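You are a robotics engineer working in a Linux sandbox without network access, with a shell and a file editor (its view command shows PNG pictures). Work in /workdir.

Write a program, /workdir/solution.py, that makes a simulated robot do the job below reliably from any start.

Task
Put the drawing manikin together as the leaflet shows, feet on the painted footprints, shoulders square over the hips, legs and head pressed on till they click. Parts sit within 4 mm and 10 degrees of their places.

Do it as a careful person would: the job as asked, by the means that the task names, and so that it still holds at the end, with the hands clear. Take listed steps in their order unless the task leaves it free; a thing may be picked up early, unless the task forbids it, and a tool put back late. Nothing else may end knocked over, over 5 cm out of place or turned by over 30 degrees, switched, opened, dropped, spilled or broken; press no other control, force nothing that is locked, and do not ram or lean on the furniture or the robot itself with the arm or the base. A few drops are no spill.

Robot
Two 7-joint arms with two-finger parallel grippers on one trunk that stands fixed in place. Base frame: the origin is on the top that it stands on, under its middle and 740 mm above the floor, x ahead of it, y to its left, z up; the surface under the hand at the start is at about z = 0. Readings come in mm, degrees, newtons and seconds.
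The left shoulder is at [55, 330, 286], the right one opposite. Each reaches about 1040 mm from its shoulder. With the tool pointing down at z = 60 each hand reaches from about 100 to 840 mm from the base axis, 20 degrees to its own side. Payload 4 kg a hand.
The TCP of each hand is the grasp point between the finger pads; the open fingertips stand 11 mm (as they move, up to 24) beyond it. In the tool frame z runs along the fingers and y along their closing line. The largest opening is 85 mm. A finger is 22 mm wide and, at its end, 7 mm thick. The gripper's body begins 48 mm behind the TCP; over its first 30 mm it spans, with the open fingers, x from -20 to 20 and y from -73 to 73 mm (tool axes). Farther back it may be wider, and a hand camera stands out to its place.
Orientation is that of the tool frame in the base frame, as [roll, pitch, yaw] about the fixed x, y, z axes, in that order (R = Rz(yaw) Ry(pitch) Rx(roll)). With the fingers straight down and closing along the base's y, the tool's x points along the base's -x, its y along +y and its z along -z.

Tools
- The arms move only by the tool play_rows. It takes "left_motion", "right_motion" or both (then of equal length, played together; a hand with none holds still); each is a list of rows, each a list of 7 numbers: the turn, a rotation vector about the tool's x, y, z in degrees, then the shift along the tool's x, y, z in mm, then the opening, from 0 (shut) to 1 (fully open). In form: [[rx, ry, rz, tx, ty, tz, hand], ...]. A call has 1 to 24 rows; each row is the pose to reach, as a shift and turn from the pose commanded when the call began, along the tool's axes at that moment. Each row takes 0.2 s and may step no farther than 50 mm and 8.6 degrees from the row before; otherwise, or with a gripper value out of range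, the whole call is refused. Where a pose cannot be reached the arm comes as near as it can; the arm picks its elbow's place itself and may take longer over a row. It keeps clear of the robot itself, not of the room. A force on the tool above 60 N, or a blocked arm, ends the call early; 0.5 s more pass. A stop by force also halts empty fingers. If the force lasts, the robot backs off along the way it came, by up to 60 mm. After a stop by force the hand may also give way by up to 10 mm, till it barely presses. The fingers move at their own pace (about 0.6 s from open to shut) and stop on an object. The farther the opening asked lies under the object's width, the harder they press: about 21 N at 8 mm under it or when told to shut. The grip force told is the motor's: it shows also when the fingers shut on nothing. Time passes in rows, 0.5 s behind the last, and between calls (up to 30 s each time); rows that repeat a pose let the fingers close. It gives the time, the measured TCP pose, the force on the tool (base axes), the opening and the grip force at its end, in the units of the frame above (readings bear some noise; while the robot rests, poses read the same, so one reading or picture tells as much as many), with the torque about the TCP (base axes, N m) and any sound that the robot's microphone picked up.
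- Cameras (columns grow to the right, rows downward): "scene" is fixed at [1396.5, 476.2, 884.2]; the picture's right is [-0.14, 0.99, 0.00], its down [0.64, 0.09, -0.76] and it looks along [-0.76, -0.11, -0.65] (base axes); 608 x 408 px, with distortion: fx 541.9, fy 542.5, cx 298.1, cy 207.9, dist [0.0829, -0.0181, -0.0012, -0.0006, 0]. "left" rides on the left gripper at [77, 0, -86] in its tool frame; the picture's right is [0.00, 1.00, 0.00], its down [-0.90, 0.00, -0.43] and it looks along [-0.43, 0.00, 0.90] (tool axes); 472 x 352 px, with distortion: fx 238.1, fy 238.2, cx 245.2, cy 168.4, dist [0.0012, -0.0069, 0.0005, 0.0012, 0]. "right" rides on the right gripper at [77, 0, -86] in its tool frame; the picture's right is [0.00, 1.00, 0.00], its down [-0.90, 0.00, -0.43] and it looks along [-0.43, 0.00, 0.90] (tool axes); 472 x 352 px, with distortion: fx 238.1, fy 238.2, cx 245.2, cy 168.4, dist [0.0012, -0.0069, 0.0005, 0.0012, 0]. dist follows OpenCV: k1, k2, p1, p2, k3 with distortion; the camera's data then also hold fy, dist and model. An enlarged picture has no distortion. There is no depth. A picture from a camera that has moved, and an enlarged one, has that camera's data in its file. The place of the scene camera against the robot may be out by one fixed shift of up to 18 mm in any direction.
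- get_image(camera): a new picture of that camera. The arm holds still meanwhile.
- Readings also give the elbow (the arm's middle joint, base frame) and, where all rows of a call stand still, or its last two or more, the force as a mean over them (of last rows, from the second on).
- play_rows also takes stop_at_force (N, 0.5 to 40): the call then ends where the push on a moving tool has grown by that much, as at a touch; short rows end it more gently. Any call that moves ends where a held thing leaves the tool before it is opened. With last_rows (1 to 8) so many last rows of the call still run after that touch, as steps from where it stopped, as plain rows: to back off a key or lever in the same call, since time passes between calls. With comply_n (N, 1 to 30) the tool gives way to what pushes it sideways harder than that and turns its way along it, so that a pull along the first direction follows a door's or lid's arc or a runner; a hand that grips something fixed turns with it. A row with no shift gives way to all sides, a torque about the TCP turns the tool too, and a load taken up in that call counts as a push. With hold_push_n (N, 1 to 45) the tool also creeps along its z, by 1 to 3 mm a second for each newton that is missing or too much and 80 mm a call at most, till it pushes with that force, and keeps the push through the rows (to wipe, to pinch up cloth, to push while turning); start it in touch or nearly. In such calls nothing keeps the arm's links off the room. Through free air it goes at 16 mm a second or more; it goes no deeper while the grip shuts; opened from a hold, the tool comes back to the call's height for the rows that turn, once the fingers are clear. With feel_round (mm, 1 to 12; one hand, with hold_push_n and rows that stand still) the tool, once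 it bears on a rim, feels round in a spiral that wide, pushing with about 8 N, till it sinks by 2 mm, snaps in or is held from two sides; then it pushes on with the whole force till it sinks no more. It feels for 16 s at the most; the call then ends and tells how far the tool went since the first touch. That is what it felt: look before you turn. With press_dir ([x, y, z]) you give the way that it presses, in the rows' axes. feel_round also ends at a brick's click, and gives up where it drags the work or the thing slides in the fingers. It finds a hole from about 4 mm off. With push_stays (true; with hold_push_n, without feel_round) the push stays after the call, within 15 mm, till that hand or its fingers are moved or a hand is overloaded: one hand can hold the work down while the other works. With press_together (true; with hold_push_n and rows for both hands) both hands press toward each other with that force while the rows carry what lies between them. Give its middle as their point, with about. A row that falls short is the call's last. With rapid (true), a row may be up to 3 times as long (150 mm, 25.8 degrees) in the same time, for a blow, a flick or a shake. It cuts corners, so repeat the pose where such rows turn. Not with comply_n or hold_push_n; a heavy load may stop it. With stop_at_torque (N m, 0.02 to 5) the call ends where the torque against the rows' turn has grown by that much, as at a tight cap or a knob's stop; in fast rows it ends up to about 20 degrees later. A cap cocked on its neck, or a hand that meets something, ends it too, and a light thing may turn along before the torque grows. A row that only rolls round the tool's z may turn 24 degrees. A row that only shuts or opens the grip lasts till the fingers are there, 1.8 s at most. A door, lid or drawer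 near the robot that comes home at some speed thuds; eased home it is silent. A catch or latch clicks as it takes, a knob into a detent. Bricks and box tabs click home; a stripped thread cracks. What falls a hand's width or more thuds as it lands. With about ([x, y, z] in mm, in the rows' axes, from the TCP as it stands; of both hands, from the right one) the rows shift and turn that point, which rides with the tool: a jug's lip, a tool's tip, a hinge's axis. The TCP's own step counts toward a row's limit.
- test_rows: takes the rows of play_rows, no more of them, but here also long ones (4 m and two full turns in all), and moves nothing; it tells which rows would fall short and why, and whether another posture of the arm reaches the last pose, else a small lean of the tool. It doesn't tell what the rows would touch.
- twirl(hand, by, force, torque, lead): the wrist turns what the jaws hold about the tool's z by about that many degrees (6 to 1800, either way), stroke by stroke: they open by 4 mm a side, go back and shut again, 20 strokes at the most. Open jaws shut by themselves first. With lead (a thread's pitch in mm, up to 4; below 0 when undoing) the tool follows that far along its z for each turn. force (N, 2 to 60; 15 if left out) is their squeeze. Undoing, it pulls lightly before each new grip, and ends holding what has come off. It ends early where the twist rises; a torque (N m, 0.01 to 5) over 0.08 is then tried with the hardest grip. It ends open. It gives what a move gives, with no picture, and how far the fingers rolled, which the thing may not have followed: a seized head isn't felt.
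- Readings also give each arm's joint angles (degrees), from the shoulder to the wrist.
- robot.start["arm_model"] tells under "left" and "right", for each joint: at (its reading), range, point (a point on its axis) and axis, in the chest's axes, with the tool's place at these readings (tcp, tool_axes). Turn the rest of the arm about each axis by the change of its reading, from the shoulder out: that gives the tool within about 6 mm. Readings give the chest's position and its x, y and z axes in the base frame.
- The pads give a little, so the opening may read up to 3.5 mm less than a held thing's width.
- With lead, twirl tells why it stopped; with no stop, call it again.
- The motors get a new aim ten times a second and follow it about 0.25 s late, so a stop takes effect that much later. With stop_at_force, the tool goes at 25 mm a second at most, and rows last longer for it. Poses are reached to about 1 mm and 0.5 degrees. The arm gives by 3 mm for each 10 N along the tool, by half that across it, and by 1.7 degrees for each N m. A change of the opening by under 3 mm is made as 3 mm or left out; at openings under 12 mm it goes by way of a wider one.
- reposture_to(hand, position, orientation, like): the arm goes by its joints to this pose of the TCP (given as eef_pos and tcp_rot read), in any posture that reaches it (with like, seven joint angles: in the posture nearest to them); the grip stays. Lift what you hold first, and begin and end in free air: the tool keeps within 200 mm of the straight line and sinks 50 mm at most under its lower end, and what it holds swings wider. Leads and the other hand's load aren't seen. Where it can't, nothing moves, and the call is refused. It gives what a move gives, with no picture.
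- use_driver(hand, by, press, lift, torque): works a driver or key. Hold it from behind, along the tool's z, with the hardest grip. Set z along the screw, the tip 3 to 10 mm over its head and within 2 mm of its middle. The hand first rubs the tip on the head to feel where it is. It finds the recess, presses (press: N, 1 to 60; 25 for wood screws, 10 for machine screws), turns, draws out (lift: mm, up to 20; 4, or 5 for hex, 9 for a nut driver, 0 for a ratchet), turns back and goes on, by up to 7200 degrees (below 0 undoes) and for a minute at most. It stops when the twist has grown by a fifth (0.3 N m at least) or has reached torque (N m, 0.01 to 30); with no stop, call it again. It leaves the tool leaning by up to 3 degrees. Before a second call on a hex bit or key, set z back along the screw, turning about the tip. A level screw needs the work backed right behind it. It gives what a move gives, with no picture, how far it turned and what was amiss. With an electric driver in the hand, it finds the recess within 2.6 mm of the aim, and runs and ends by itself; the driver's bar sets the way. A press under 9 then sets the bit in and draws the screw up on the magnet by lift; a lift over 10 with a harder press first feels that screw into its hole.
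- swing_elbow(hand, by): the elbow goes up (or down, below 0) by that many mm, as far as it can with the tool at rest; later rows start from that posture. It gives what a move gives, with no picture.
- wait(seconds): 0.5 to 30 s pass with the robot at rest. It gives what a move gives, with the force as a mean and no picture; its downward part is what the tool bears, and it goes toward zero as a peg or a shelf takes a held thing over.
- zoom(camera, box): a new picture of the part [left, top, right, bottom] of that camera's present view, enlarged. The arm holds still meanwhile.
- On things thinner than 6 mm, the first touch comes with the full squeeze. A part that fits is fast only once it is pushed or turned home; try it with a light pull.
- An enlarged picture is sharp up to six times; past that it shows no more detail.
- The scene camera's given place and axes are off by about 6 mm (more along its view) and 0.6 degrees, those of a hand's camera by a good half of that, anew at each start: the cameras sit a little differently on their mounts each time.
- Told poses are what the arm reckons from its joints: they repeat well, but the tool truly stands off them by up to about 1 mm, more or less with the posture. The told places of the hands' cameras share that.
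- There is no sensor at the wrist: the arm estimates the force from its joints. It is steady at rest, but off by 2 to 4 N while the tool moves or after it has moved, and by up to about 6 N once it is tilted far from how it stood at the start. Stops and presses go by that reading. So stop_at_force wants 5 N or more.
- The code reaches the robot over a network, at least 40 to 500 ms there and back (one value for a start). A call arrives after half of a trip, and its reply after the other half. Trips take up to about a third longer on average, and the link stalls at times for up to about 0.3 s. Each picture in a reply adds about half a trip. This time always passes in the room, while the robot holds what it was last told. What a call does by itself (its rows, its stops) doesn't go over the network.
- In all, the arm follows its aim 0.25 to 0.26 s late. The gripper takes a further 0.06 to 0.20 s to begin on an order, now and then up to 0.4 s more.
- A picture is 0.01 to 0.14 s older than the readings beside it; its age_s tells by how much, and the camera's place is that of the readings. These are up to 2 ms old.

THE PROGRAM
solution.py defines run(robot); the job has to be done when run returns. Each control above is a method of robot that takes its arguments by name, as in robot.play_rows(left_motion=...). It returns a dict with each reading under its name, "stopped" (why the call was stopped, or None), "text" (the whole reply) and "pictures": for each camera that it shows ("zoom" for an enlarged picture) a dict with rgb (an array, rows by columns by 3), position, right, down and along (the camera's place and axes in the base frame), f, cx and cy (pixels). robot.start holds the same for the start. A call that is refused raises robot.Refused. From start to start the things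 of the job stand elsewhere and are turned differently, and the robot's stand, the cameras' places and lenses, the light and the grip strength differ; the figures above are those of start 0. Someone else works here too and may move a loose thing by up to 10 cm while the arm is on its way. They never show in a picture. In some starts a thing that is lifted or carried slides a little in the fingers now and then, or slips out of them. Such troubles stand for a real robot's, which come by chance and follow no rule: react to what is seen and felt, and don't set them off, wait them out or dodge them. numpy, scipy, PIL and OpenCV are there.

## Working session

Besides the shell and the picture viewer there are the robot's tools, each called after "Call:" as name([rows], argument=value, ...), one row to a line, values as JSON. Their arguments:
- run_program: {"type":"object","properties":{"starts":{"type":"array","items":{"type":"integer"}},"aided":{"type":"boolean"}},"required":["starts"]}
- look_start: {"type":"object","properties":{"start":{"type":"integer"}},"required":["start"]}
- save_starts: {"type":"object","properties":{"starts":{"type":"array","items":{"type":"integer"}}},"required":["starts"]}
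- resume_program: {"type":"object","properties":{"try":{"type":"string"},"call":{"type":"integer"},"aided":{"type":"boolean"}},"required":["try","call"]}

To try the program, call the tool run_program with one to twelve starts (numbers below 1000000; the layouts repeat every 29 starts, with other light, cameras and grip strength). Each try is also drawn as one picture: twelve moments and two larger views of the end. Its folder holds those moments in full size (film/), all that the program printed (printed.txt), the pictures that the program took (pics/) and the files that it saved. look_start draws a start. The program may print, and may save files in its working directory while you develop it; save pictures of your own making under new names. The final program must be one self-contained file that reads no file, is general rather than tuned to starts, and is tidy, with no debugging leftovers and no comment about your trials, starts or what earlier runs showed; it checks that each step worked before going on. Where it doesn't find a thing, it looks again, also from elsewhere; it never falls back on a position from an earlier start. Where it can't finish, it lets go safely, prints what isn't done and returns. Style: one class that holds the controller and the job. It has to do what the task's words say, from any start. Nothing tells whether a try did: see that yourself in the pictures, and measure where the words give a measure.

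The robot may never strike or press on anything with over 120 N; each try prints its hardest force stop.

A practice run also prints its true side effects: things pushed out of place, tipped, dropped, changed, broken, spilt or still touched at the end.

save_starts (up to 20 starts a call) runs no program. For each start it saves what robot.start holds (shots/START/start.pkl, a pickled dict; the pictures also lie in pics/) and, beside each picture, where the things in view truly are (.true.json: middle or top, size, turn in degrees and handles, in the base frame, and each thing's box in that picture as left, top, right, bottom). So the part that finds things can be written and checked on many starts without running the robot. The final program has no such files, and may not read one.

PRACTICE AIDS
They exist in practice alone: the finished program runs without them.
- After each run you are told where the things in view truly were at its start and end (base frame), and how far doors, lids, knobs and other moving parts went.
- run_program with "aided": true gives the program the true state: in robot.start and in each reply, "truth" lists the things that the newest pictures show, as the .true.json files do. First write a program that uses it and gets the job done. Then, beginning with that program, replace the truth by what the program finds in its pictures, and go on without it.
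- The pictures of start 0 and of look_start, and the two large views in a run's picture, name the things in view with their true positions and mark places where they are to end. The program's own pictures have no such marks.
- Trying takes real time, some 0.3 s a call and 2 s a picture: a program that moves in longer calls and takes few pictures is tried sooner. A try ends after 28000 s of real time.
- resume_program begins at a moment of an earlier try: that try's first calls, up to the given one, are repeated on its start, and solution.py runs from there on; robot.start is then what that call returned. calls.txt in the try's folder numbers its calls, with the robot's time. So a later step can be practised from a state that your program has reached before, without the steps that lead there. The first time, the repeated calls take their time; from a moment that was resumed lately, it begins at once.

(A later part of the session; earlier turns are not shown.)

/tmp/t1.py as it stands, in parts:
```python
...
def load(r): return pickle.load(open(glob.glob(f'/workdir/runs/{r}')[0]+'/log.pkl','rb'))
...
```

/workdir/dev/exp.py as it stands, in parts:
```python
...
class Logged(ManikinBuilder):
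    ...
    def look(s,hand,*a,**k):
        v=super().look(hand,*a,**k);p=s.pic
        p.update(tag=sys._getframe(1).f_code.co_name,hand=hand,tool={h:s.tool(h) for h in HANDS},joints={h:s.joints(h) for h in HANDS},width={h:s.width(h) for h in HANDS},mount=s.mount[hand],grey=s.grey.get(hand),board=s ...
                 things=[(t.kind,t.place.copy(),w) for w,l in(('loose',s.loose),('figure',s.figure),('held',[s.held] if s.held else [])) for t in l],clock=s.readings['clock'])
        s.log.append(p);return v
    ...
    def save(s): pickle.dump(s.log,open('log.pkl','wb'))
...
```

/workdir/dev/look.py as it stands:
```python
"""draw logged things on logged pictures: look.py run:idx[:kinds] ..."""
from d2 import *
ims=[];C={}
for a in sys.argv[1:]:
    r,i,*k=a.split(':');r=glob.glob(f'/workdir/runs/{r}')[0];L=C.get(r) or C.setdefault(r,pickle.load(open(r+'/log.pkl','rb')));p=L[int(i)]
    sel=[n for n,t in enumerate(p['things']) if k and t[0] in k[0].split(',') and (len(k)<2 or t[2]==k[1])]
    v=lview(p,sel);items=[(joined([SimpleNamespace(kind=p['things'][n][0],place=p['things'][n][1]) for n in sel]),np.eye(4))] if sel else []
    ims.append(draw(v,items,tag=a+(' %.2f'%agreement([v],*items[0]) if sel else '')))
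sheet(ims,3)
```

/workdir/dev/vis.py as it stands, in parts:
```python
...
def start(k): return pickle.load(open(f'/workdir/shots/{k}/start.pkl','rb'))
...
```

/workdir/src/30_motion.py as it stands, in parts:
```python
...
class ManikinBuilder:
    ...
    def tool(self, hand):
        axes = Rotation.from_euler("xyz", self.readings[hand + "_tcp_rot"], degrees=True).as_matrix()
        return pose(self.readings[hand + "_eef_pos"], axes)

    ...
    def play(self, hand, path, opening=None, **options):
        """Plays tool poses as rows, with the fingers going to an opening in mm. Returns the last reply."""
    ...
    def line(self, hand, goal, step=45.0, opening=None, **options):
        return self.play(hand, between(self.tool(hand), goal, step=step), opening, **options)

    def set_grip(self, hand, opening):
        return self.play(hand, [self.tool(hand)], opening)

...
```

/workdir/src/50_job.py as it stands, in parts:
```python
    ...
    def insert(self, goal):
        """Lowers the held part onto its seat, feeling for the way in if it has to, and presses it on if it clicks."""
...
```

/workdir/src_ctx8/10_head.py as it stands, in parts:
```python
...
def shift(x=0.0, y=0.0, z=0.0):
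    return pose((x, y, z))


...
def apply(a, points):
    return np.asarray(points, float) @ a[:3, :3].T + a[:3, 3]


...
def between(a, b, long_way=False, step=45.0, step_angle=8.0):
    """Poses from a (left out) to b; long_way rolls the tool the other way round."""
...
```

```bash
cd /workdir && cat > solution.py <<'EOF'
import sys; sys.path.insert(0,'/workdir/dev')
from exp import *
def run(robot):
    robot.start.update(arm_model=pickle.load(open('/workdir/shots/8/start.pkl','rb'))['arm_model']) if 'arm_model' not in robot.start else None
    s0=pickle.load(open('/workdir/shots/8/start.pkl','rb'))
    if 'right' not in robot.start.get('pictures',{}): robot.start['pictures']=s0['pictures']
    b=Logged(robot);h='right';b.opening[h]=0;T=b.tool(h);print(T[:3,3])
    P=apply(T,(0,0,20));b.look(h,P,35)
    for z in (1,2,3,4,5,6,8,10,12,15):
        b.play(h,[shift(z=z)@T]*1);print('   torque',b.readings[h+'_ft_torque'])
        if z in(3,6,10,15): b.look(h,P,35)
    for z in (10,6,3,0):
        b.play(h,[shift(z=z)@T]*1)
    b.look(h,P,35);b.save()
EOF
```

```text
(no output)
```

Call:
resume_program(try="runs/025_start182", call=201)

```text
start 182: the program ran to its end; ended at 393 s after 20 calls; force stops 0; side effects: manikin arm0 is still touched; picture: runs/026_start182/film.png
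truly, at the start (base frame, mm): manikin hips middle [586.0, -662.0, 41.0], turned 22.0 degrees; waist ball middle [641.0, -287.0, 13.0], turned -89.0 degrees; manikin chest middle [317.0, -86.0, 47.0], turned 83.0 degrees; manikin arm middle [239.0, -229.0, 81.0], turned -45.0 degrees; manikin arm middle [195.0, -185.0, 81.0], turned 135.0 degrees; manikin neck middle [492.0, -103.0, 7.0], turned -56.0 degrees; manikin leg middle [574.0, -318.0, 80.0], turned 130.0 degrees; manikin leg middle [477.0, -439.0, 80.0], turned 150.0 degrees; manikin head middle [328.0, -286.0, 28.0], turned 23.0 degrees; leaflet middle [246.0, -576.0, 133.0], turned 138.0 degrees; weighted plinth middle [429.0, -348.0, 26.0], turned 135.0 degrees; manikin work board middle [451.0, -327.0, 68.0], turned 135.0 degrees
truly, at the end (base frame, mm): manikin hips middle [430.0, -349.0, 189.0], turned 135.0 degrees; waist ball middle [430.0, -349.0, 198.0], turned -114.0 degrees; manikin chest middle [430.0, -349.0, 245.0], turned -43.0 degrees; manikin arm middle [237.0, -228.0, 85.0], turned -49.0 degrees; manikin arm middle [407.0, -328.0, 204.0], turned 137.0 degrees; manikin neck middle [492.0, -103.0, 7.0], turned -56.0 degrees; manikin leg middle [427.0, -332.0, 100.0], turned 134.0 degrees; manikin leg middle [446.0, -352.0, 100.0], turned 135.0 degrees; manikin head middle [328.0, -286.0, 28.0], turned 23.0 degrees; manikin work board middle [451.0, -327.0, 68.0], turned 135.0 degrees; weighted plinth middle [430.0, -349.0, 26.0], turned 135.0 degrees; leaflet middle [246.0, -576.0, 133.0], turned 138.0 degrees
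[ 245.2 -237.5  147.2]
 378.8 play r 1  [ 245.3 -237.2  147.6] q [-89 -22 -89 138 -32  50 -21] F [-1.  -2.8  2.7] w 18.8 32.9 
   torque [-0.1, -0.02, 0.15]
 379.9 play r 1  [ 245.2 -237.3  149.6] q [-89 -22 -88 138 -32  51 -21] F [-0.3 -1.   1.2] w 18.8 33.2 
   torque [0.04, -0.05, 0.02]
 380.8 play r 1  [ 245.2 -237.4  150.5] q [-88 -22 -88 138 -32  51 -21] F [-0.4 -0.8  1.2] w 18.8 32.7 
   torque [-0.02, -0.02, -0.07]
 382.1 play r 1  [ 245.2 -237.4  150.5] q [-88 -22 -88 138 -32  51 -21] F [-0.4 -0.3  1.6] w 18.8 32.8 
   torque [-0.01, -0.02, -0.08]
 383.0 play r 1  [ 245.4 -237.4  152.5] q [-88 -22 -87 137 -32  51 -21] F [-0.5 -0.5  1. ] w 18.8 32.9 
   torque [-0.02, 0.03, 0.01]
 384.1 play r 1  [ 245.2 -237.5  153.3] q [-87 -22 -87 137 -31  52 -22] F [-0.7 -0.7  0.9] w 18.8 33.2 
   torque [0.05, -0.01, -0.06]
 385.3 play r 1  [ 245.3 -237.4  155.6] q [-87 -22 -86 137 -31  52 -22] F [-0.4 -1.   0.9] w 18.8 33.1 
   torque [0.03, 0.0, -0.07]
 386.2 play r 1  [ 245.2 -237.7  156.9] q [-86 -22 -85 137 -31  52 -22] F [-0.4 -0.7  0.8] w 18.8 33.0 
   torque [0.0, -0.11, 0.01]
 387.5 play r 1  [ 244.7 -237.8  159.4] q [-85 -22 -84 136 -30  53 -23] F [-0.2 -0.5  1.5] w 18.8 32.5 
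   torque [-0.01, 0.01, -0.12]
 388.5 play r 1  [ 245.8 -237.7  161.8] q [-86 -22 -84 136 -30  54 -23] F [-1.7  0.   1.7] w 18.8 32.6 
   torque [0.01, -0.23, 0.04]
 389.8 play r 1  [ 245.  -237.5  157.9] q [-85 -22 -84 137 -31  52 -22] F [-0.1 -0.6  3.3] w 18.8 32.7 
 390.7 play r 1  [ 245.7 -237.9  153.9] q [-87 -22 -86 137 -31  52 -22] F [ 1.6 -1.7  3.2] w 18.8 33.3 
 391.6 play r 1  [ 245.7 -237.6  152.3] q [-88 -22 -87 137 -32  51 -21] F [ 0.6 -4.1 11.2] w 18.8 33.2 
 392.6 play r 1  [ 245.7 -237.8  150. ] q [-90 -22 -88 137 -32  51 -21] F [-0.2 -2.3 23.2] w 18.8 33.2
```

```bash
cd /workdir && cat > solution.py <<'EOF'
import sys; sys.path.insert(0,'/workdir/dev')
from exp import *
def run(robot):
    s0=pickle.load(open('/workdir/shots/8/start.pkl','rb'))
    if 'arm_model' not in robot.start: robot.start['arm_model']=s0['arm_model']
    if 'right' not in robot.start.get('pictures',{}): robot.start['pictures']=s0['pictures']
    b=Logged(robot);h='right';b.opening[h]=0;T=b.tool(h);print(T[:3,3])
    P=apply(T,(0,0,20));b.look(h,P,45)
    b.line(h,shift(z=35)@T,step=8);print('   torque',b.readings[h+'_ft_torque'])
    b.look(h,P,55);b.look(h)
    b.line(h,T,step=4,stop_at_force=20);b.look(h,P,45)
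    b.save()
EOF
```

```text
(no output)
```

Call:
resume_program(try="runs/025_start182", call=201)

```text
start 182: the program ran to its end; ended at 384 s after 6 calls; force stops 0; side effects: manikin arm0 is still touched; picture: runs/027_start182/film.png
truly, at the start (base frame, mm): manikin hips middle [586.0, -662.0, 41.0], turned 22.0 degrees; waist ball middle [641.0, -287.0, 13.0], turned -89.0 degrees; manikin chest middle [317.0, -86.0, 47.0], turned 83.0 degrees; manikin arm middle [239.0, -229.0, 81.0], turned -45.0 degrees; manikin arm middle [195.0, -185.0, 81.0], turned 135.0 degrees; manikin neck middle [492.0, -103.0, 7.0], turned -56.0 degrees; manikin leg middle [574.0, -318.0, 80.0], turned 130.0 degrees; manikin leg middle [477.0, -439.0, 80.0], turned 150.0 degrees; manikin head middle [328.0, -286.0, 28.0], turned 23.0 degrees; leaflet middle [246.0, -576.0, 133.0], turned 138.0 degrees; weighted plinth middle [429.0, -348.0, 26.0], turned 135.0 degrees; manikin work board middle [451.0, -327.0, 68.0], turned 135.0 degrees
truly, at the end (base frame, mm): manikin hips middle [427.0, -350.0, 189.0], turned 135.0 degrees; waist ball middle [427.0, -350.0, 198.0], turned -114.0 degrees; manikin chest middle [427.0, -350.0, 245.0], turned -43.0 degrees; manikin arm middle [246.0, -242.0, 97.0], turned -45.0 degrees; manikin arm middle [404.0, -329.0, 204.0], turned 137.0 degrees; manikin neck middle [492.0, -103.0, 7.0], turned -56.0 degrees; manikin leg middle [424.0, -333.0, 100.0], turned 135.0 degrees; manikin leg middle [443.0, -352.0, 100.0], turned 135.0 degrees; manikin head middle [325.0, -287.0, 28.0], turned 23.0 degrees; manikin work board middle [447.0, -328.0, 68.0], turned 135.0 degrees; weighted plinth middle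 [427.0, -349.0, 26.0], turned 135.0 degrees; leaflet middle [246.0, -576.0, 133.0], turned 138.0 degrees
[ 245.2 -237.5  147.2]
 379.7 play r 5  [ 245.7 -237.8  183.8] q [-76 -22 -75 134 -27  58 -26] F [  4.4  -1.6 -16.8] w 18.8 32.9 
   torque [0.0, -0.12, 0.11]
 383.0 play r 10 {'stop_at_force': 20} [ 240.8 -235.7  162.2] q [-84 -21 -84 136 -30  54 -24] F [-1.8  1.7 -7.3] w 18.8 32.8 ["stopped in row 9 (right hand): the force on the tool changed by as much as was asked; the commanded pose now lies on the row's line, as far along as the tool got"]
```

```bash
cd /workdir/dev && python3 look.py '027*:0' '027*:1' '027*:2' '027*:3' '026*:2' '026*:4'
```

```text
(no output)
```

View /tmp/a.png

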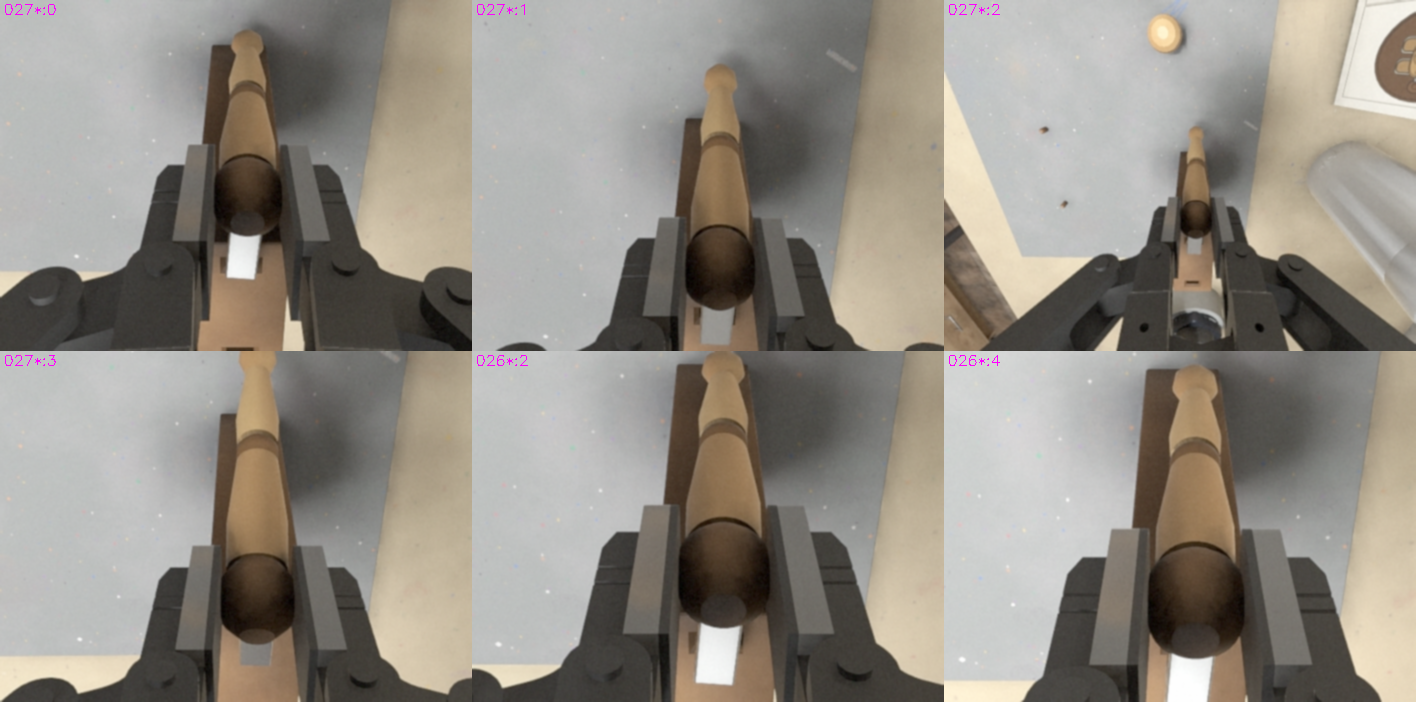

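```bash
cd /workdir && cat > solution.py <<'EOF'
import sys; sys.path.insert(0,'/workdir/dev')
from exp import *
def run(robot):
    s0=pickle.load(open('/workdir/shots/8/start.pkl','rb'))
    if 'arm_model' not in robot.start: robot.start['arm_model']=s0['arm_model']
    if 'right' not in robot.start.get('pictures',{}): robot.start['pictures']=s0['pictures']
    b=Logged(robot);h='right';b.opening[h]=0;T=b.tool(h);print(T[:3,3])
    P=apply(T,(0,0,20))
    for step,dx,dy in [(5,0,0),(1,0,1.5),(1,1.5,0),(1,-1.5,0),(1,0,-1.5),(1,0,0)]:
        print('--- step',step,dx,dy)
        if dx or dy: b.play(h,[T@shift(dx,dy,0)]*2)
        T1=T@shift(dx,dy,0)
        r=b.play(h,between(T1,shift(z=7)@T1,step=step),stop_at_force=6)
        b.look(h,P,35)
        b.set_grip(h,30);b.play(h,[T]*3);b.look(h,P,35);b.set_grip(h,0)
    b.save()
EOF
```

```text
(no output)
```

Call:
resume_program(try="runs/025_start182", call=201)

```text
start 182: the program ran to its end; ended at 419 s after 40 calls; force stops 0; side effects: manikin arm0 is still touched; picture: runs/028_start182/film.png
truly, at the start (base frame, mm): manikin hips middle [586.0, -662.0, 41.0], turned 22.0 degrees; waist ball middle [641.0, -287.0, 13.0], turned -89.0 degrees; manikin chest middle [317.0, -86.0, 47.0], turned 83.0 degrees; manikin arm middle [239.0, -229.0, 81.0], turned -45.0 degrees; manikin arm middle [195.0, -185.0, 81.0], turned 135.0 degrees; manikin neck middle [492.0, -103.0, 7.0], turned -56.0 degrees; manikin leg middle [574.0, -318.0, 80.0], turned 130.0 degrees; manikin leg middle [477.0, -439.0, 80.0], turned 150.0 degrees; manikin head middle [328.0, -286.0, 28.0], turned 23.0 degrees; leaflet middle [246.0, -576.0, 133.0], turned 138.0 degrees; weighted plinth middle [429.0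, -348.0, 26.0], turned 135.0 degrees; manikin work board middle [451.0, -327.0, 68.0], turned 135.0 degrees
truly, at the end (base frame, mm): manikin hips middle [430.0, -349.0, 189.0], turned 135.0 degrees; waist ball middle [430.0, -349.0, 198.0], turned -114.0 degrees; manikin chest middle [429.0, -349.0, 245.0], turned -43.0 degrees; manikin arm middle [238.0, -232.0, 83.0], turned -46.0 degrees; manikin arm middle [407.0, -328.0, 204.0], turned 137.0 degrees; manikin neck middle [492.0, -103.0, 7.0], turned -56.0 degrees; manikin leg middle [427.0, -332.0, 100.0], turned 134.0 degrees; manikin leg middle [446.0, -352.0, 100.0], turned 135.0 degrees; manikin head middle [328.0, -286.0, 28.0], turned 23.0 degrees; manikin work board middle [450.0, -328.0, 68.0], turned 135.0 degrees; weighted plinth middle [430.0, -349.0, 26.0], turned 135.0 degrees; leaflet middle [246.0, -576.0, 133.0], turned 138.0 degrees
9] w 18.8 32.6 
 393.0 play r 8 {'stop_at_force': 6} [ 245.5 -237.6  149.4] q [-90 -22 -88 137 -32  51 -20] F [-2.9  0.3  1.9] w 18.8 32.9 ["stopped in row 5 (right hand): the force on the tool changed by as much as was asked; the commanded pose now lies on the row's line, as far along as the tool got"]
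 394.5 play r 1  [ 248.3 -238.9  149.3] q [-90 -22 -88 138 -32  50 -20] F [-0.5  0.5  2.2] w 29.7 0.0 
 395.8 play r 3  [ 244.5 -237.5  147. ] q [-89 -22 -88 138 -33  50 -21] F [0.5 0.  3. ] w 29.7 0.1 
 397.5 play r 1  [ 244.8 -237.6  147.1] q [-89 -22 -88 138 -33  50 -21] F [ 1.4 -0.4  2.9] w 18.8 32.9 
--- step 1 -1.5 0
 398.6 play r 2  [ 245.  -237.4  147.1] q [-90 -23 -89 138 -32  50 -20] F [ 2.6 -2.8  2.5] w 18.8 32.5 
 400.4 play r 8 {'stop_at_force': 6} [ 244.7 -237.   149.4] q [-88 -23 -88 138 -32  51 -21] F [ 2.9 -4.3  0.8] w 18.8 33.0 ["stopped in row 5 (right hand): the force on the tool changed by as much as was asked; the commanded pose now lies on the row's line, as far along as the tool got"]
 402.4 play r 1  [ 244.7 -237.   149.3] q [-88 -23 -88 138 -32  51 -21] F [ 0.4 -0.5  1.4] w 30.0 0.0 
 403.8 play r 3  [ 244.1 -236.   147.2] q [-90 -22 -89 138 -33  51 -20] F [ 0.4 -0.8  2.4] w 30.0 0.1 
 405.2 play r 1  [ 243.8 -236.3  147.4] q [-90 -22 -89 138 -33  50 -20] F [ 1.1 -2.8  2.7] w 18.8 32.9 
--- step 1 0 -1.5
 406.3 play r 2  [ 244.2 -236.1  147.4] q [-90 -22 -89 138 -33  51 -20] F [-2.4 -0.1  2.9] w 18.8 32.9 
 407.9 play r 8 {'stop_at_force': 6} [ 244.3 -235.6  148. ] q [-89 -23 -89 137 -32  51 -21] F [-0.2 -0.6  2.1] w 18.8 33.1 ["stopped in row 4 (right hand): the force on the tool changed by as much as was asked; the commanded pose now lies on the row's line, as far along as the tool got"]
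 409.4 play r 1  [ 244.3 -235.6  148. ] q [-89 -23 -89 137 -32  51 -21] F [ 0.2 -0.3  1.9] w 30.0 0.1 
 410.7 play r 3  [ 244.9 -236.8  146.9] q [-89 -22 -89 138 -33  50 -20] F [-0.6  0.5  2.5] w 30.0 0.1 
 412.3 play r 1  [ 245.2 -237.4  146.8] q [-89 -22 -88 138 -33  50 -20] F [ 0.4 -0.4  2.3] w 18.8 32.8 
--- step 1 0 0
 414.6 play r 8 {'stop_at_force': 6} [ 245.3 -237.8  154.1] q [-88 -22 -87 137 -31  52 -21] F [-0.7  0.4  0.8] w 18.8 32.9 
 416.1 play r 1  [ 245.3 -237.8  154. ] q [-88 -22 -87 137 -31  52 -21] F [-0.8  0.4  1. ] w 30.0 0.0 
 417.4 play r 3  [ 245.1 -237.4  147.7] q [-89 -22 -88 138 -33  50 -20] F [-0.4  0.1  1.2] w 30.0 0.1 
 419.1 play r 1  [ 245.5 -237.3  147.8] q [-89 -22 -88 138 -33  50 -20] F [0.8 0.6 0.9] w 18.8 32.9
```

```bash
cd /workdir && head -14 runs/028_start182/printed.txt | cut -c1-170; cd dev && python3 look.py '028*:0' '028*:1' '028*:2' '028*:3' '028*:4' '028*:5' '028*:8' '028*:9' '028*:11'
```

```text
[ 245.2 -237.5  147.2]
--- step 5 0 0
 378.7 play r 2 {'stop_at_force': 6} [ 245.1 -237.3  153.2] q [-87 -22 -86 137 -31  52 -22] F [-0.1  0.2 -2.9] w 18.8 32.8 
 380.5 play r 1  [ 245.1 -237.3  154.7] q [-87 -22 -86 137 -31  52 -22] F [0.1 0.  0.7] w 30.0 0.2 
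 381.8 play r 3  [ 245.  -237.3  146.3] q [-90 -22 -89 138 -33  50 -20] F [ 0.6 -0.2  3.2] w 30.0 0.1 
 383.3 play r 1  [ 245.3 -237.3  146.5] q [-91 -22 -90 138 -33  51 -20] F [ 1.1 -0.6  3.1] w 18.8 33.7 
--- step 1 0 1.5
 384.4 play r 2  [ 244.9 -237.1  147.4] q [-89 -22 -88 138 -33  50 -20] F [2.5 1.8 2.3] w 18.8 32.6 
 385.9 play r 8 {'stop_at_force': 6} [ 244.2 -237.9  148.3] q [-89 -22 -88 138 -32  50 -20] F [1.4 1.5 2.3] w 18.8 32.9 ["stopped in row 4 (right hand): the force on the 
 387.3 play r 1  [ 243.4 -239.9  148.5] q [-90 -22 -88 138 -32  51 -20] F [ 0.5 -0.7  1.6] w 30.0 0.1 
 388.6 play r 3  [ 244.8 -238.   146.4] q [-89 -22 -89 138 -33  50 -20] F [ 0.1 -0.5  2.2] w 30.0 0.1 
 390.1 play r 1  [ 245.  -238.   146.6] q [-89 -22 -89 138 -33  50 -20] F [ 0.3 -0.9  2.5] w 18.8 33.1 
--- step 1 1.5 0
 391.2 play r 2  [ 245.2 -238.   146.8] q [-91 -22 -90 138 -33  51 -20] F [-2.8  0.1  1.9] w 18.8 32.6 
```

View /tmp/a.png

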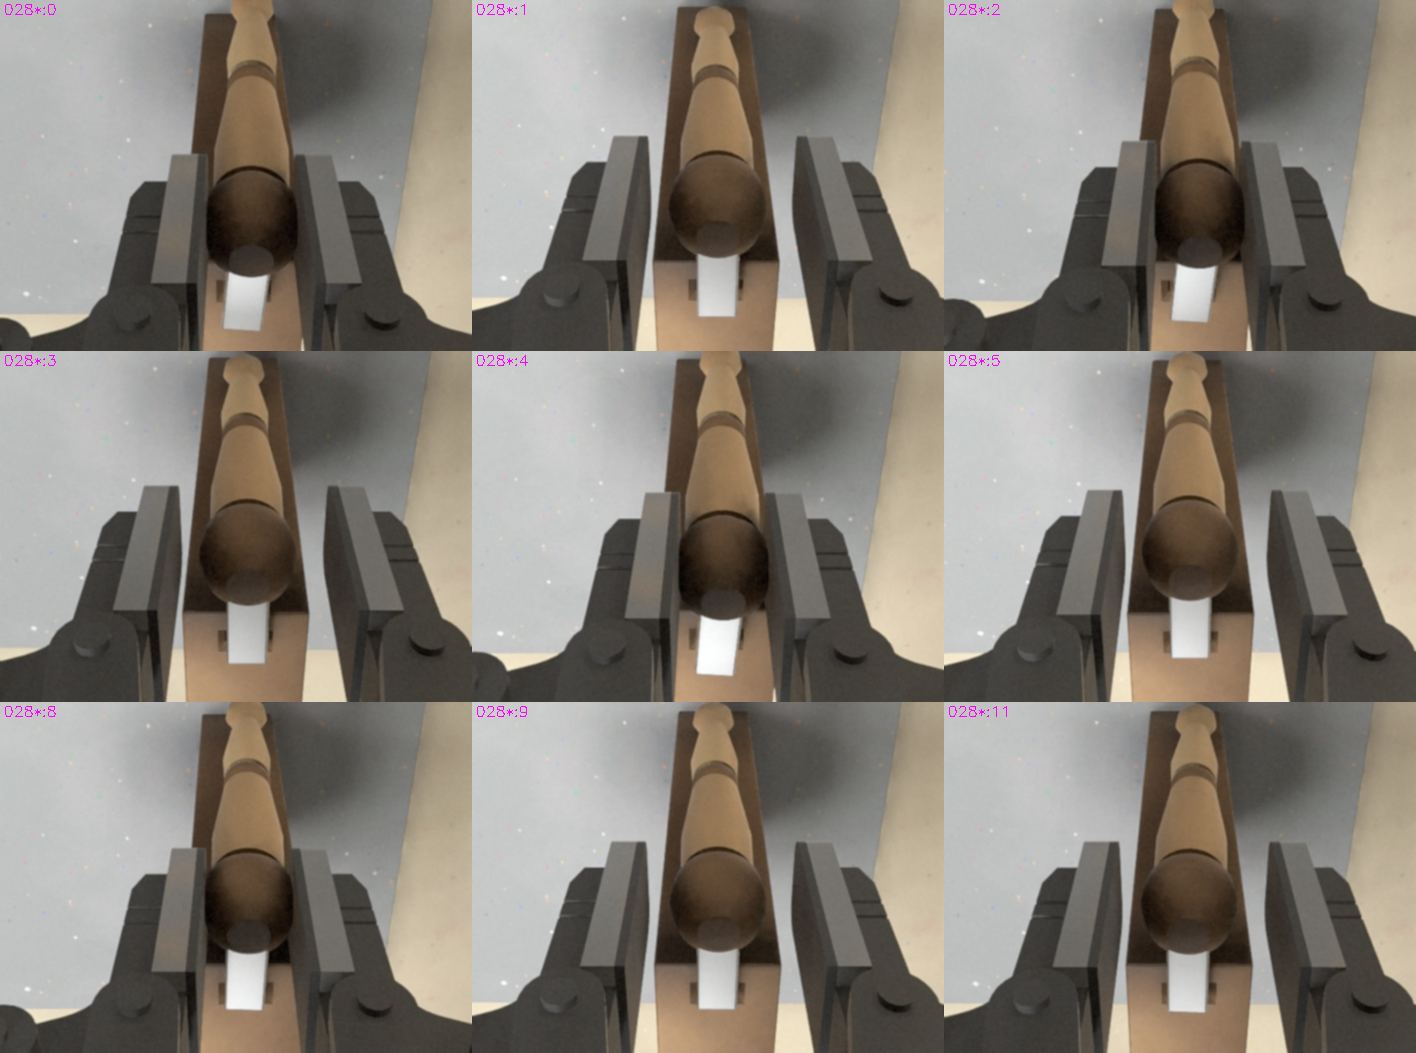

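```bash
cd /workdir
sed -n 1,135p runs/025_start184/detail.txt | grep -v " repo " | cut -c1-175
```

```text
  12.3 play l 6  [ 390.5 -203.7  306.9] q [ 48  52  -8  29 -12 102  95] F [-1.4 -0.3  0.7] w 85.0 0.1 
       fit locate_board 6 ['board', 'plinth', 'rack', 'arm', 'arm'] [2.8 3.5 0.5] [ 0.  -0.  -1.1] 0.75
       identify 8 [ 107. -183.   20.] [] -> ('chest', array([ 106.1, -183.4,   15.8]), [-0.04, -0.99, 0.14], 1.81) 10.6
       identify 9 [-313. -111.   20.] [] -> ('hips', array([-310.3, -119.9,   26.2]), [0.0, -0.0, 1.0], 1.8) 6.6
       identify 10 [-186.   32.   20.] [] -> ('ball', array([-184.8,   30.9,   19.8]), [-0.0, 0.0, 1.0], 1.77) 3.5
       identify 11 [ 322. -163.   20.] [] -> ('head', array([ 321.3, -163.3,   19.7]), [0.0, 0.0, 1.0], 1.81) 5.3
       identify 12 [148. 108.  20.] [] -> ('neck', array([148.3, 108.1,  16.1]), [0.0, 0.0, 1.0], 1.82) 2.2
  34.5 play l 12  [401.2 280.5 328.2] q [  5   5  -3  97   0  78 172] F [0.2 0.8 0.8] w 85.0 0.1 
  36.0 play r 1  [ 309.6 -341.1  313.2] q [ -94  -25  -60  111  -22   83 -140] F [-0.1 -0.1  0.3] w 19.5 0.2 
  37.6 play r 4  [ 403.8 -313.1  302.3] q [-117  -28  -87  100  -28   83 -146] F [-2.7 -0.5  1.8] w 19.5 0.1 
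  39.7 play r 2  [ 403.8 -313.2  302.6] q [-117  -28  -87  100  -28   83 -146] F [-2.5 -0.6  1.5] w 85.0 0.1 
       fit locate_board 16 ['board', 'plinth', 'rack', 'arm', 'arm'] [ 2.3 -3.  -0.3] [0.  0.  0.6] 0.91
       identify 18 [ 116. -190.   18.] ['chest'] -> ('chest', array([ 106.8, -182.9,   16.5]), [0.04, -0.99, 0.12], 1.78) 4.9
       identify 19 [-307. -119.   39.] ['hips'] -> ('hips', array([-311.9, -120.8,   27.6]), [-0.0, -0.0, 1.0], 1.78) 0.6
       identify 20 [-182.   33.   20.] ['ball'] -> ('ball', array([-184.9,   31. ,   20.2]), [-0.0, 0.0, 1.0], 1.74) 0.2
       identify 21 [150. 112.  16.] ['neck'] -> ('neck', array([148.3, 108. ,  16.1]), [0.0, 0.0, 1.0], 1.81) 1.9
       identify 22 [-383.   34.   20.] [] -> ('hips', array([-388.5,   24.3,   27.7]), [0.52, -0.19, 0.83], 1.34) 3.0
  54.0 play r 2  [ 408.2 -312.9  301.5] q [-119  -29  -88   99  -29   83 -146] F [-2.6 -0.4  2.1] w 85.0 0.1 
       identify 24 [ 113. -194.   18.] ['chest'] -> ('chest', array([ 106.7, -183.5,   16. ]), [0.03, -0.99, 0.1], 1.79) 4.5
       identify 25 [-312. -121.   40.] ['hips'] -> ('hips', array([-312.7, -121.3,   26.9]), [-0.0, -0.0, 1.0], 1.81) 0.1
       identify 26 [-185.   31.   20.] ['ball'] -> ('ball', array([-185.5,   30.6,   20. ]), [-0.0, 0.0, 1.0], 1.79) 0.1
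       identify 27 [148. 108.  16.] ['neck'] -> ('neck', array([148.3, 107.7,  16.2]), [0.0, 0.0, 1.0], 1.83) 0.1
  61.5 play r 5  [ 339.7 -149.6  305.9] q [-108  -38  -94   89  -33  106 -165] F [-1.  -0.4  1.2] w 85.0 0.0 
       identify 29 [ 325. -158.   20.] ['head'] -> ('head', array([ 320.3, -159.9,   19.6]), [0.0, 0.0, 1.0], 1.79) 0.6
       identify 30 [ 113. -194.   17.] ['chest'] -> ('chest', array([ 105.6, -181.7,   15.9]), [0.06, -0.99, 0.11], 1.74) 6.2
       identify 31 [148. 108.  16.] ['neck'] -> ('neck', array([147.3, 109.7,  16.2]), [0.0, 0.0, 1.0], 1.86) 0.1
  70.4 play r 10  [ 568.7 -477.5  299.3] q [-168  -45 -109   64  -42   96 -133] F [-1.3 -0.8  2.5] w 85.0 0.0 
       identify 33 [-313. -121.   39.] ['hips'] -> ('hips', array([-312.4, -122.7,   26.8]), [-0.0, -0.0, 1.0], 1.85) 0.2
       identify 34 [-185.   31.   20.] ['ball'] -> ('ball', array([-185.5,   29.3,   20. ]), [-0.0, 0.0, 1.0], 1.94) 0.2
       identify 35 [-407.  -31.   20.] [] -> None 4.6
  78.0 play r 10  [ 416.5 -135.7  302.7] q [-103  -40  -87   90  -40   92 -165] F [ 1.  -0.6  2.5] w 85.0 0.1 
       identify 37 [ 320. -160.   20.] ['head'] -> ('head', array([ 321.7, -161.3,   19.7]), [0.0, 0.0, 1.0], 1.79) 0.3
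       identify 38 [ 112. -192.   17.] ['chest'] -> ('chest', array([ 107.1, -181.6,   15.9]), [0.08, -0.99, 0.08], 1.54) 4.7
       identify 39 [-186.   29.   20.] ['ball'] -> ('ball', array([-185. ,   32.4,   20. ]), [-0.0, 0.0, 1.0], 1.72) 0.1
       identify 40 [-445.  -24.   20.] [] -> ('leg', array([-474.7,  -22. ,   10.5]), [1.0, -0.03, 0.04], 1.67) 7.2
       identify 41 [-473.   15.   20.] [] -> ('leg', array([-433.7,   13.7,   67.8]), [-0.0, -0.0, 1.0], 1.34) 2.9
  93.2 play r 7  [ 586.1 -307.8  301.6] q [-148  -47 -102   64  -47   99 -149] F [-0.3 -0.2 -0.1] w 85.0 0.1 
       identify 43 [-395.   24.   38.] ['hips'] -> None 3.8
       identify 44 [ 113. -193.   17.] ['chest'] -> ('chest', array([ 107.4, -183.1,   16.1]), [0.02, -1.0, 0.07], 1.82) 3.5
       identify 45 [-185.   32.   20.] ['ball'] -> ('ball', array([-185. ,   30. ,   19.6]), [0.0, 0.0, 1.0], 1.89) 0.1
       identify 46 [-474.  -22.   11.] ['leg'] -> ('leg', array([-473.2,  -24.9,   10.3]), [1.0, -0.03, 0.03], 1.69) 6.9
       identify 47 [-434.   14.   67.] ['leg'] -> ('leg', array([-461.8,   16.2,   10.3]), [-1.0, 0.0, 0.03], 1.78) 4.6
===== grip leg 2 None 0.1
===== grip leg 2 None 0.1
===== grip leg 72 ('cost', 369, 'width', 17.5, 'at', array([21.1, -0.7, 42.4]), 'z', array([-1. ,  0. ,  0.3]), 'y', array([-0., -1., -0.]), 'tilt', 17) 1.2
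 118.8 play r 2  [ 585.8 -307.5  302. ] q [-148  -47 -102   65  -46   99 -149] F [-0.1  0.  -0.4] w 31.6 0.0 
 146.1 play r 9  [ 717.6 -623.2  185.4] q [141 -58 132  51  52  72 134] F [-1.1 -0.2  3.5] w 31.6 0.0 
       identify 49 [-473.  -25.   10.] ['leg'] -> ('leg', array([-473.3,  -27.7,   11.2]), [1.0, -0.05, 0.04], 1.8) 3.7
       fit confirm 50 ['leg'] [-0.5  0.3  0.7] [-0.2  0.6  0.1] 0.85
===== grip leg 2 None 0.1
===== grip leg 72 ('cost', 253, 'width', 17.5, 'at', array([17.7, -0.7, 43.3]), 'z', array([-1. ,  0. ,  0.3]), 'y', array([-0., -1., -0.]), 'tilt', 17) 0.5
 152.8 play r 4  [ 771.7 -611.8   95.1] q [147 -70 133  41  56  69 133] F [-0.6  0.   2.5] w 31.6 0.1 
       fit confirm 51 ['leg'] [-0.7  0.3  0.7] [-1.2  1.5 -0. ] 0.77
 159.2 play r 14 {'stop_at_force': 9} [ 785.7 -626.3   29.5] q [150 -77 136  32  57  67 136] F [-1.   1.4  3.4] w 31.6 0.1 
 160.5 play r 1  [ 785.7 -626.7   29.9] q [150 -77 136  32  57  67 136] F [-1.1  1.2  3.2] w 17.2 32.9 
 162.2 play r 5  [ 785.3 -626.7   65.8] q [150 -75 135  31  56  71 138] F [-1.5  0.2  0.1] w 17.2 33.1 
 166.8 play r 17  [ 590.4 -324.5   64.4] q [160 -48 138 101  65  50  74] F [ 0.5 -2.2  3. ] w 17.2 33.1 
 169.9 play r 10 {'stop_at_force': 6} [ 589.9 -326.1   38.6] q [161 -51 140 102  69  48  71] F [-0.7 -0.9  3.3] w 17.2 33.0 ["stopped in row 10 (right hand): the force on the 
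 171.0 play r 1  [ 590.  -326.    38.5] q [161 -51 140 102  68  48  72] F [-0.2 -1.2  2.6] w 25.0 0.1 
 173.3 play r 4  [ 578.9 -313.    91. ] q [160 -45 135 102  62  53  76] F [-0.6 -0.1  1.9] w 25.0 0.0 
===== grip leg 2 None 0.1
===== grip leg 2 ('cost', 249, 'width', 22.7, 'at', array([ 15.5,  -0.6, 114.2]), 'z', array([-1. ,  0. , -0.3]), 'y', array([0., 1., 0.]), 'tilt', 13) 2.2
 179.2 play r 14  [ 602.  -369.6  185.9] q [154 -40 142  80  28  67  32] F [-2.   1.6  2.3] w 25.0 0.1 
 183.3 play r 13  [ 626.9 -432.8  186.8] q [151 -53 146  53  18  89 -44] F [0.3 0.4 2.2] w 25.0 0.1 
 184.6 play r 2  [ 627.  -432.6  186.8] q [151 -53 146  53  18  89 -44] F [0.3 0.5 2.2] w 36.7 0.1 
       identify 53 [-119. -100.   21.] ['leg'] -> ('leg', array([-119. ,  -98.2,   22.4]), [0.01, -1.0, 0.04], 1.7) 4.1
       fit confirm 54 ['leg'] [ 0.1 -0.2  0.6] [-0.1  0.1  0. ] 0.78
===== grip leg 2 ('cost', 245, 'width', 22.7, 'at', array([  5.1, -18.2, 115.1]), 'z', array([-0.3,  0.9, -0.3]), 'y', array([1. , 0.3, 0. ]), 'tilt', 20) 3.8
 194.3 play r 3  [ 631.4 -404.5  106.2] q [136 -60 125  73  29  66 -50] F [-1.   1.4  1.8] w 36.7 0.0 
       fit confirm 55 ['leg'] [-0.4  0.2  0.7] [1.  0.9 0.3] 0.68
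 199.6 play r 14 {'stop_at_force': 9} [ 634.3 -380.7   41.9] q [138 -66 127  76  32  59 -52] F [ 0.  -2.   3.4] w 36.7 0.2 
 200.8 play r 1  [ 634.5 -380.7   42. ] q [138 -66 127  75  32  60 -52] F [-0.3 -1.7  3. ] w 22.6 32.3 
 202.5 play r 5  [ 634.1 -380.8   76.5] q [138 -64 125  74  30  63 -52] F [-0.3  0.8  0. ] w 22.6 32.6 
 209.6 play r 7  [ 633.4 -381.8  276.3] q [139 -51 119  57  23  88 -52] F [ 1.1 -0.4 -0.7] w 22.6 32.3 
 237.1 play r 2  [ 383.5 -289.7  276.1] q [-118  -70 -106   79    4  105 -106] F [0.5 1.9 0.8] w 22.6 33.1 
       fit measure_hold 56 ['leg'] [-0.2  0.3  0.1] [-0.   0.3 -0. ] 0.61
       fit measure_hold 56 ['leg'] [-0.1  0.3  0. ] [-0.   0.3 -0.1] 0.61
       fit measure_hold 56 ['leg'] [-0.5  0.4  0.8] [-0.1 -0.2  0. ] 0.61
       fit measure_seat 57 ['plinth'] [-0.7 -0.6 -0. ] [-0.   0.   0.2] 0.52
 242.2 play r 4  [ 425.  -312.4  183.8] q [-124  -79 -110   75   -3  100 -110] F [-1.5  2.3  1.5] w 22.6 32.3 
       fit measure_hold 58 ['leg'] [0.1 0.1 0. ] [-0.   0.1  0.1] 0.67
       fit measure_hold 58 ['leg'] [0.2 0.1 0.1] [-0.   0.5  0. ] 0.7
       fit measure_hold 58 ['leg'] [-0.1  0.1  0.5] [-0.1 -0.   0.1] 0.67
       fit measure_seat 59 ['plinth'] [ 0.6 -0.2  0. ] [ 0.   0.  -0.3] 0.44
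       fit measure_seat 59 ['plinth'] [ 0.6  0.1 -0. ] [ 0.  0. -0.] 0.56
 248.2 play r 7 {'stop_at_force': 8} [ 432.3 -321.   162. ] q [-126  -81 -111   74   -4   99 -111] F [-0.4  3.3  3.3] w 22.6 32.9 
 250.0 play r 9 {'stop_at_force': 7} [ 431.9 -320.5  157.3] q [-126  -82 -111   73   -5   99 -111] F [0.4 1.5 3.1] w 22.2 33.4 ["stopped in row 6 (right hand): the force on th
 267.3 play r 2 {'hold_push_n': 11, 'feel_round': 4} [ 430.  -323.8  152.9] q [-126  -84 -109   73   -7   99 -110] F [-0.6  2.4  8.5] w 22.2 32.3 ['the right tool went since t
 269.1 play r 5 {'hold_push_n': 22} [ 428.8 -322.4  150.4] q [-126  -84 -109   73   -7  100 -110] F [-3.3  3.8 20.1] w 22.2 32.8 
 270.8 play r 5 {'hold_push_n': 26} [ 428.8 -322.4  147.4] q [-126  -85 -109   73   -7  100 -110] F [-4.9  4.2 23.4] w 22.2 33.3 
 272.5 play r 5 {'hold_push_n': 32} [ 429.1 -322.4  136.1] q [-126  -86 -109   72   -8   99 -111] F [-5.1  4.7 20.9] w 21.1 33.1 
 274.5 play r 1  [ 429.2 -322.3  135.1] q [-126  -86 -109   72   -8   99 -111] F [-1.2  0.2  2.6] w 28.9 0.1 
 276.1 play r 4  [ 456.8 -277.3  142.5] q [-128  -86 -109   60   -9  109 -112] F [-0.1  1.6  1.3] w 28.9 0.1 
       fit measure_seat 60 ['plinth'] [-0.8  1.4 -0.2] [-0.1 -0.   1.3] 0.77
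       fit inspect 60 ['leg'] [ 0.  -0.  -0.4] [ 0.7 -0.4  0. ] 0.12
       fit inspect 60 ['leg'] [-0.  -0.   0.1] [ 0.4 -0.1  0.5] 0.11
 280.5 play r 9  [ 401.5 -274.3  164.9] q [-118  -46 -104  105  -29   71  -97] F [-0.1  1.8  1.8] w 28.9 0.0 
 282.0 play r 2  [ 401.6 -274.3  164.7] q [-118  -46 -104  105  -29   71  -97] F [-0.2  1.8  1.8] w 85.0 0.0 
       fit measure_seat 61 ['plinth'] [ 1.5 -0.  -0.2] [-0.  -0.  -1.3] 0.91
       fit inspect 61 ['leg'] [ 0.  -0.1 -0.5] [ 0.  -0.   0.7] 0.12
       fit inspect 61 ['leg'] [ 0.  -0.  -2.3] [ 0.2 -0.4  2.3] 0.11
 284.7 play r 3  [ 437.7 -356.2  165.9] q [-132  -46 -106  102  -28   68  -88] F [-1.1  0.6  1.4] w 85.0 0.1 
       fit measure_seat 62 ['plinth'] [-0.7 -0.5  0.2] [-0.1 -0.   0.1] 0.91
       fit inspect 62 ['leg'] [0.1 0.  0.2] [-0.5  0.1 -0.2] 0.17
       fit inspect 62 ['leg'] [-0.  -0.   0.3] [-0.4  0.3 -0.1] 0.14
 287.8 play r 4  [ 463.3 -318.4  170.4] q [-137  -38 -111  105  -39   66  -80] F [-1.7  0.3  2.6] w 85.0 0.0 
       fit measure_seat 63 ['plinth'] [ 0.7  0.1 -0. ] [-0. -0.  0.] 0.9
       fit inspect 63 ['leg'] [ 0. -0.  0.] [ 0.3 -0.2  0.2] 0.16
       fit inspect 63 ['leg'] [-0.1 -0.  -0.7] [ 0.5 -0.5  0.2] 0.15
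 291.0 play r 5  [ 437.  -364.3  302.6] q [-134  -25 -101   94  -25   81  -85] F [0.1 1.2 0.7] w 85.0 0.1 
       identify 65 [147. 110.  16.] ['neck'] -> ('neck', array([149. , 107.9,  16.1]), [0.0, 0.0, 1.0], 1.99) 0.1
       identify 66 [-312. -123.   39.] ['hips'] -> ('hips', array([-311.4, -121.4,   26.8]), [-0.0, -0.0, 1.0], 1.82) 0.1
       identify 67 [ 114. -194.   17.] ['chest'] -> ('chest', array([ 107.9, -183.3,   16.6]), [0.05, -0.99, 0.12], 1.9) 5.7
       identify 68 [-185.   30.   20.] ['ball'] -> ('ball', array([-184.6,   30.6,   19.8]), [0.0, 0.0, 1.0], 1.86) 0.1
```

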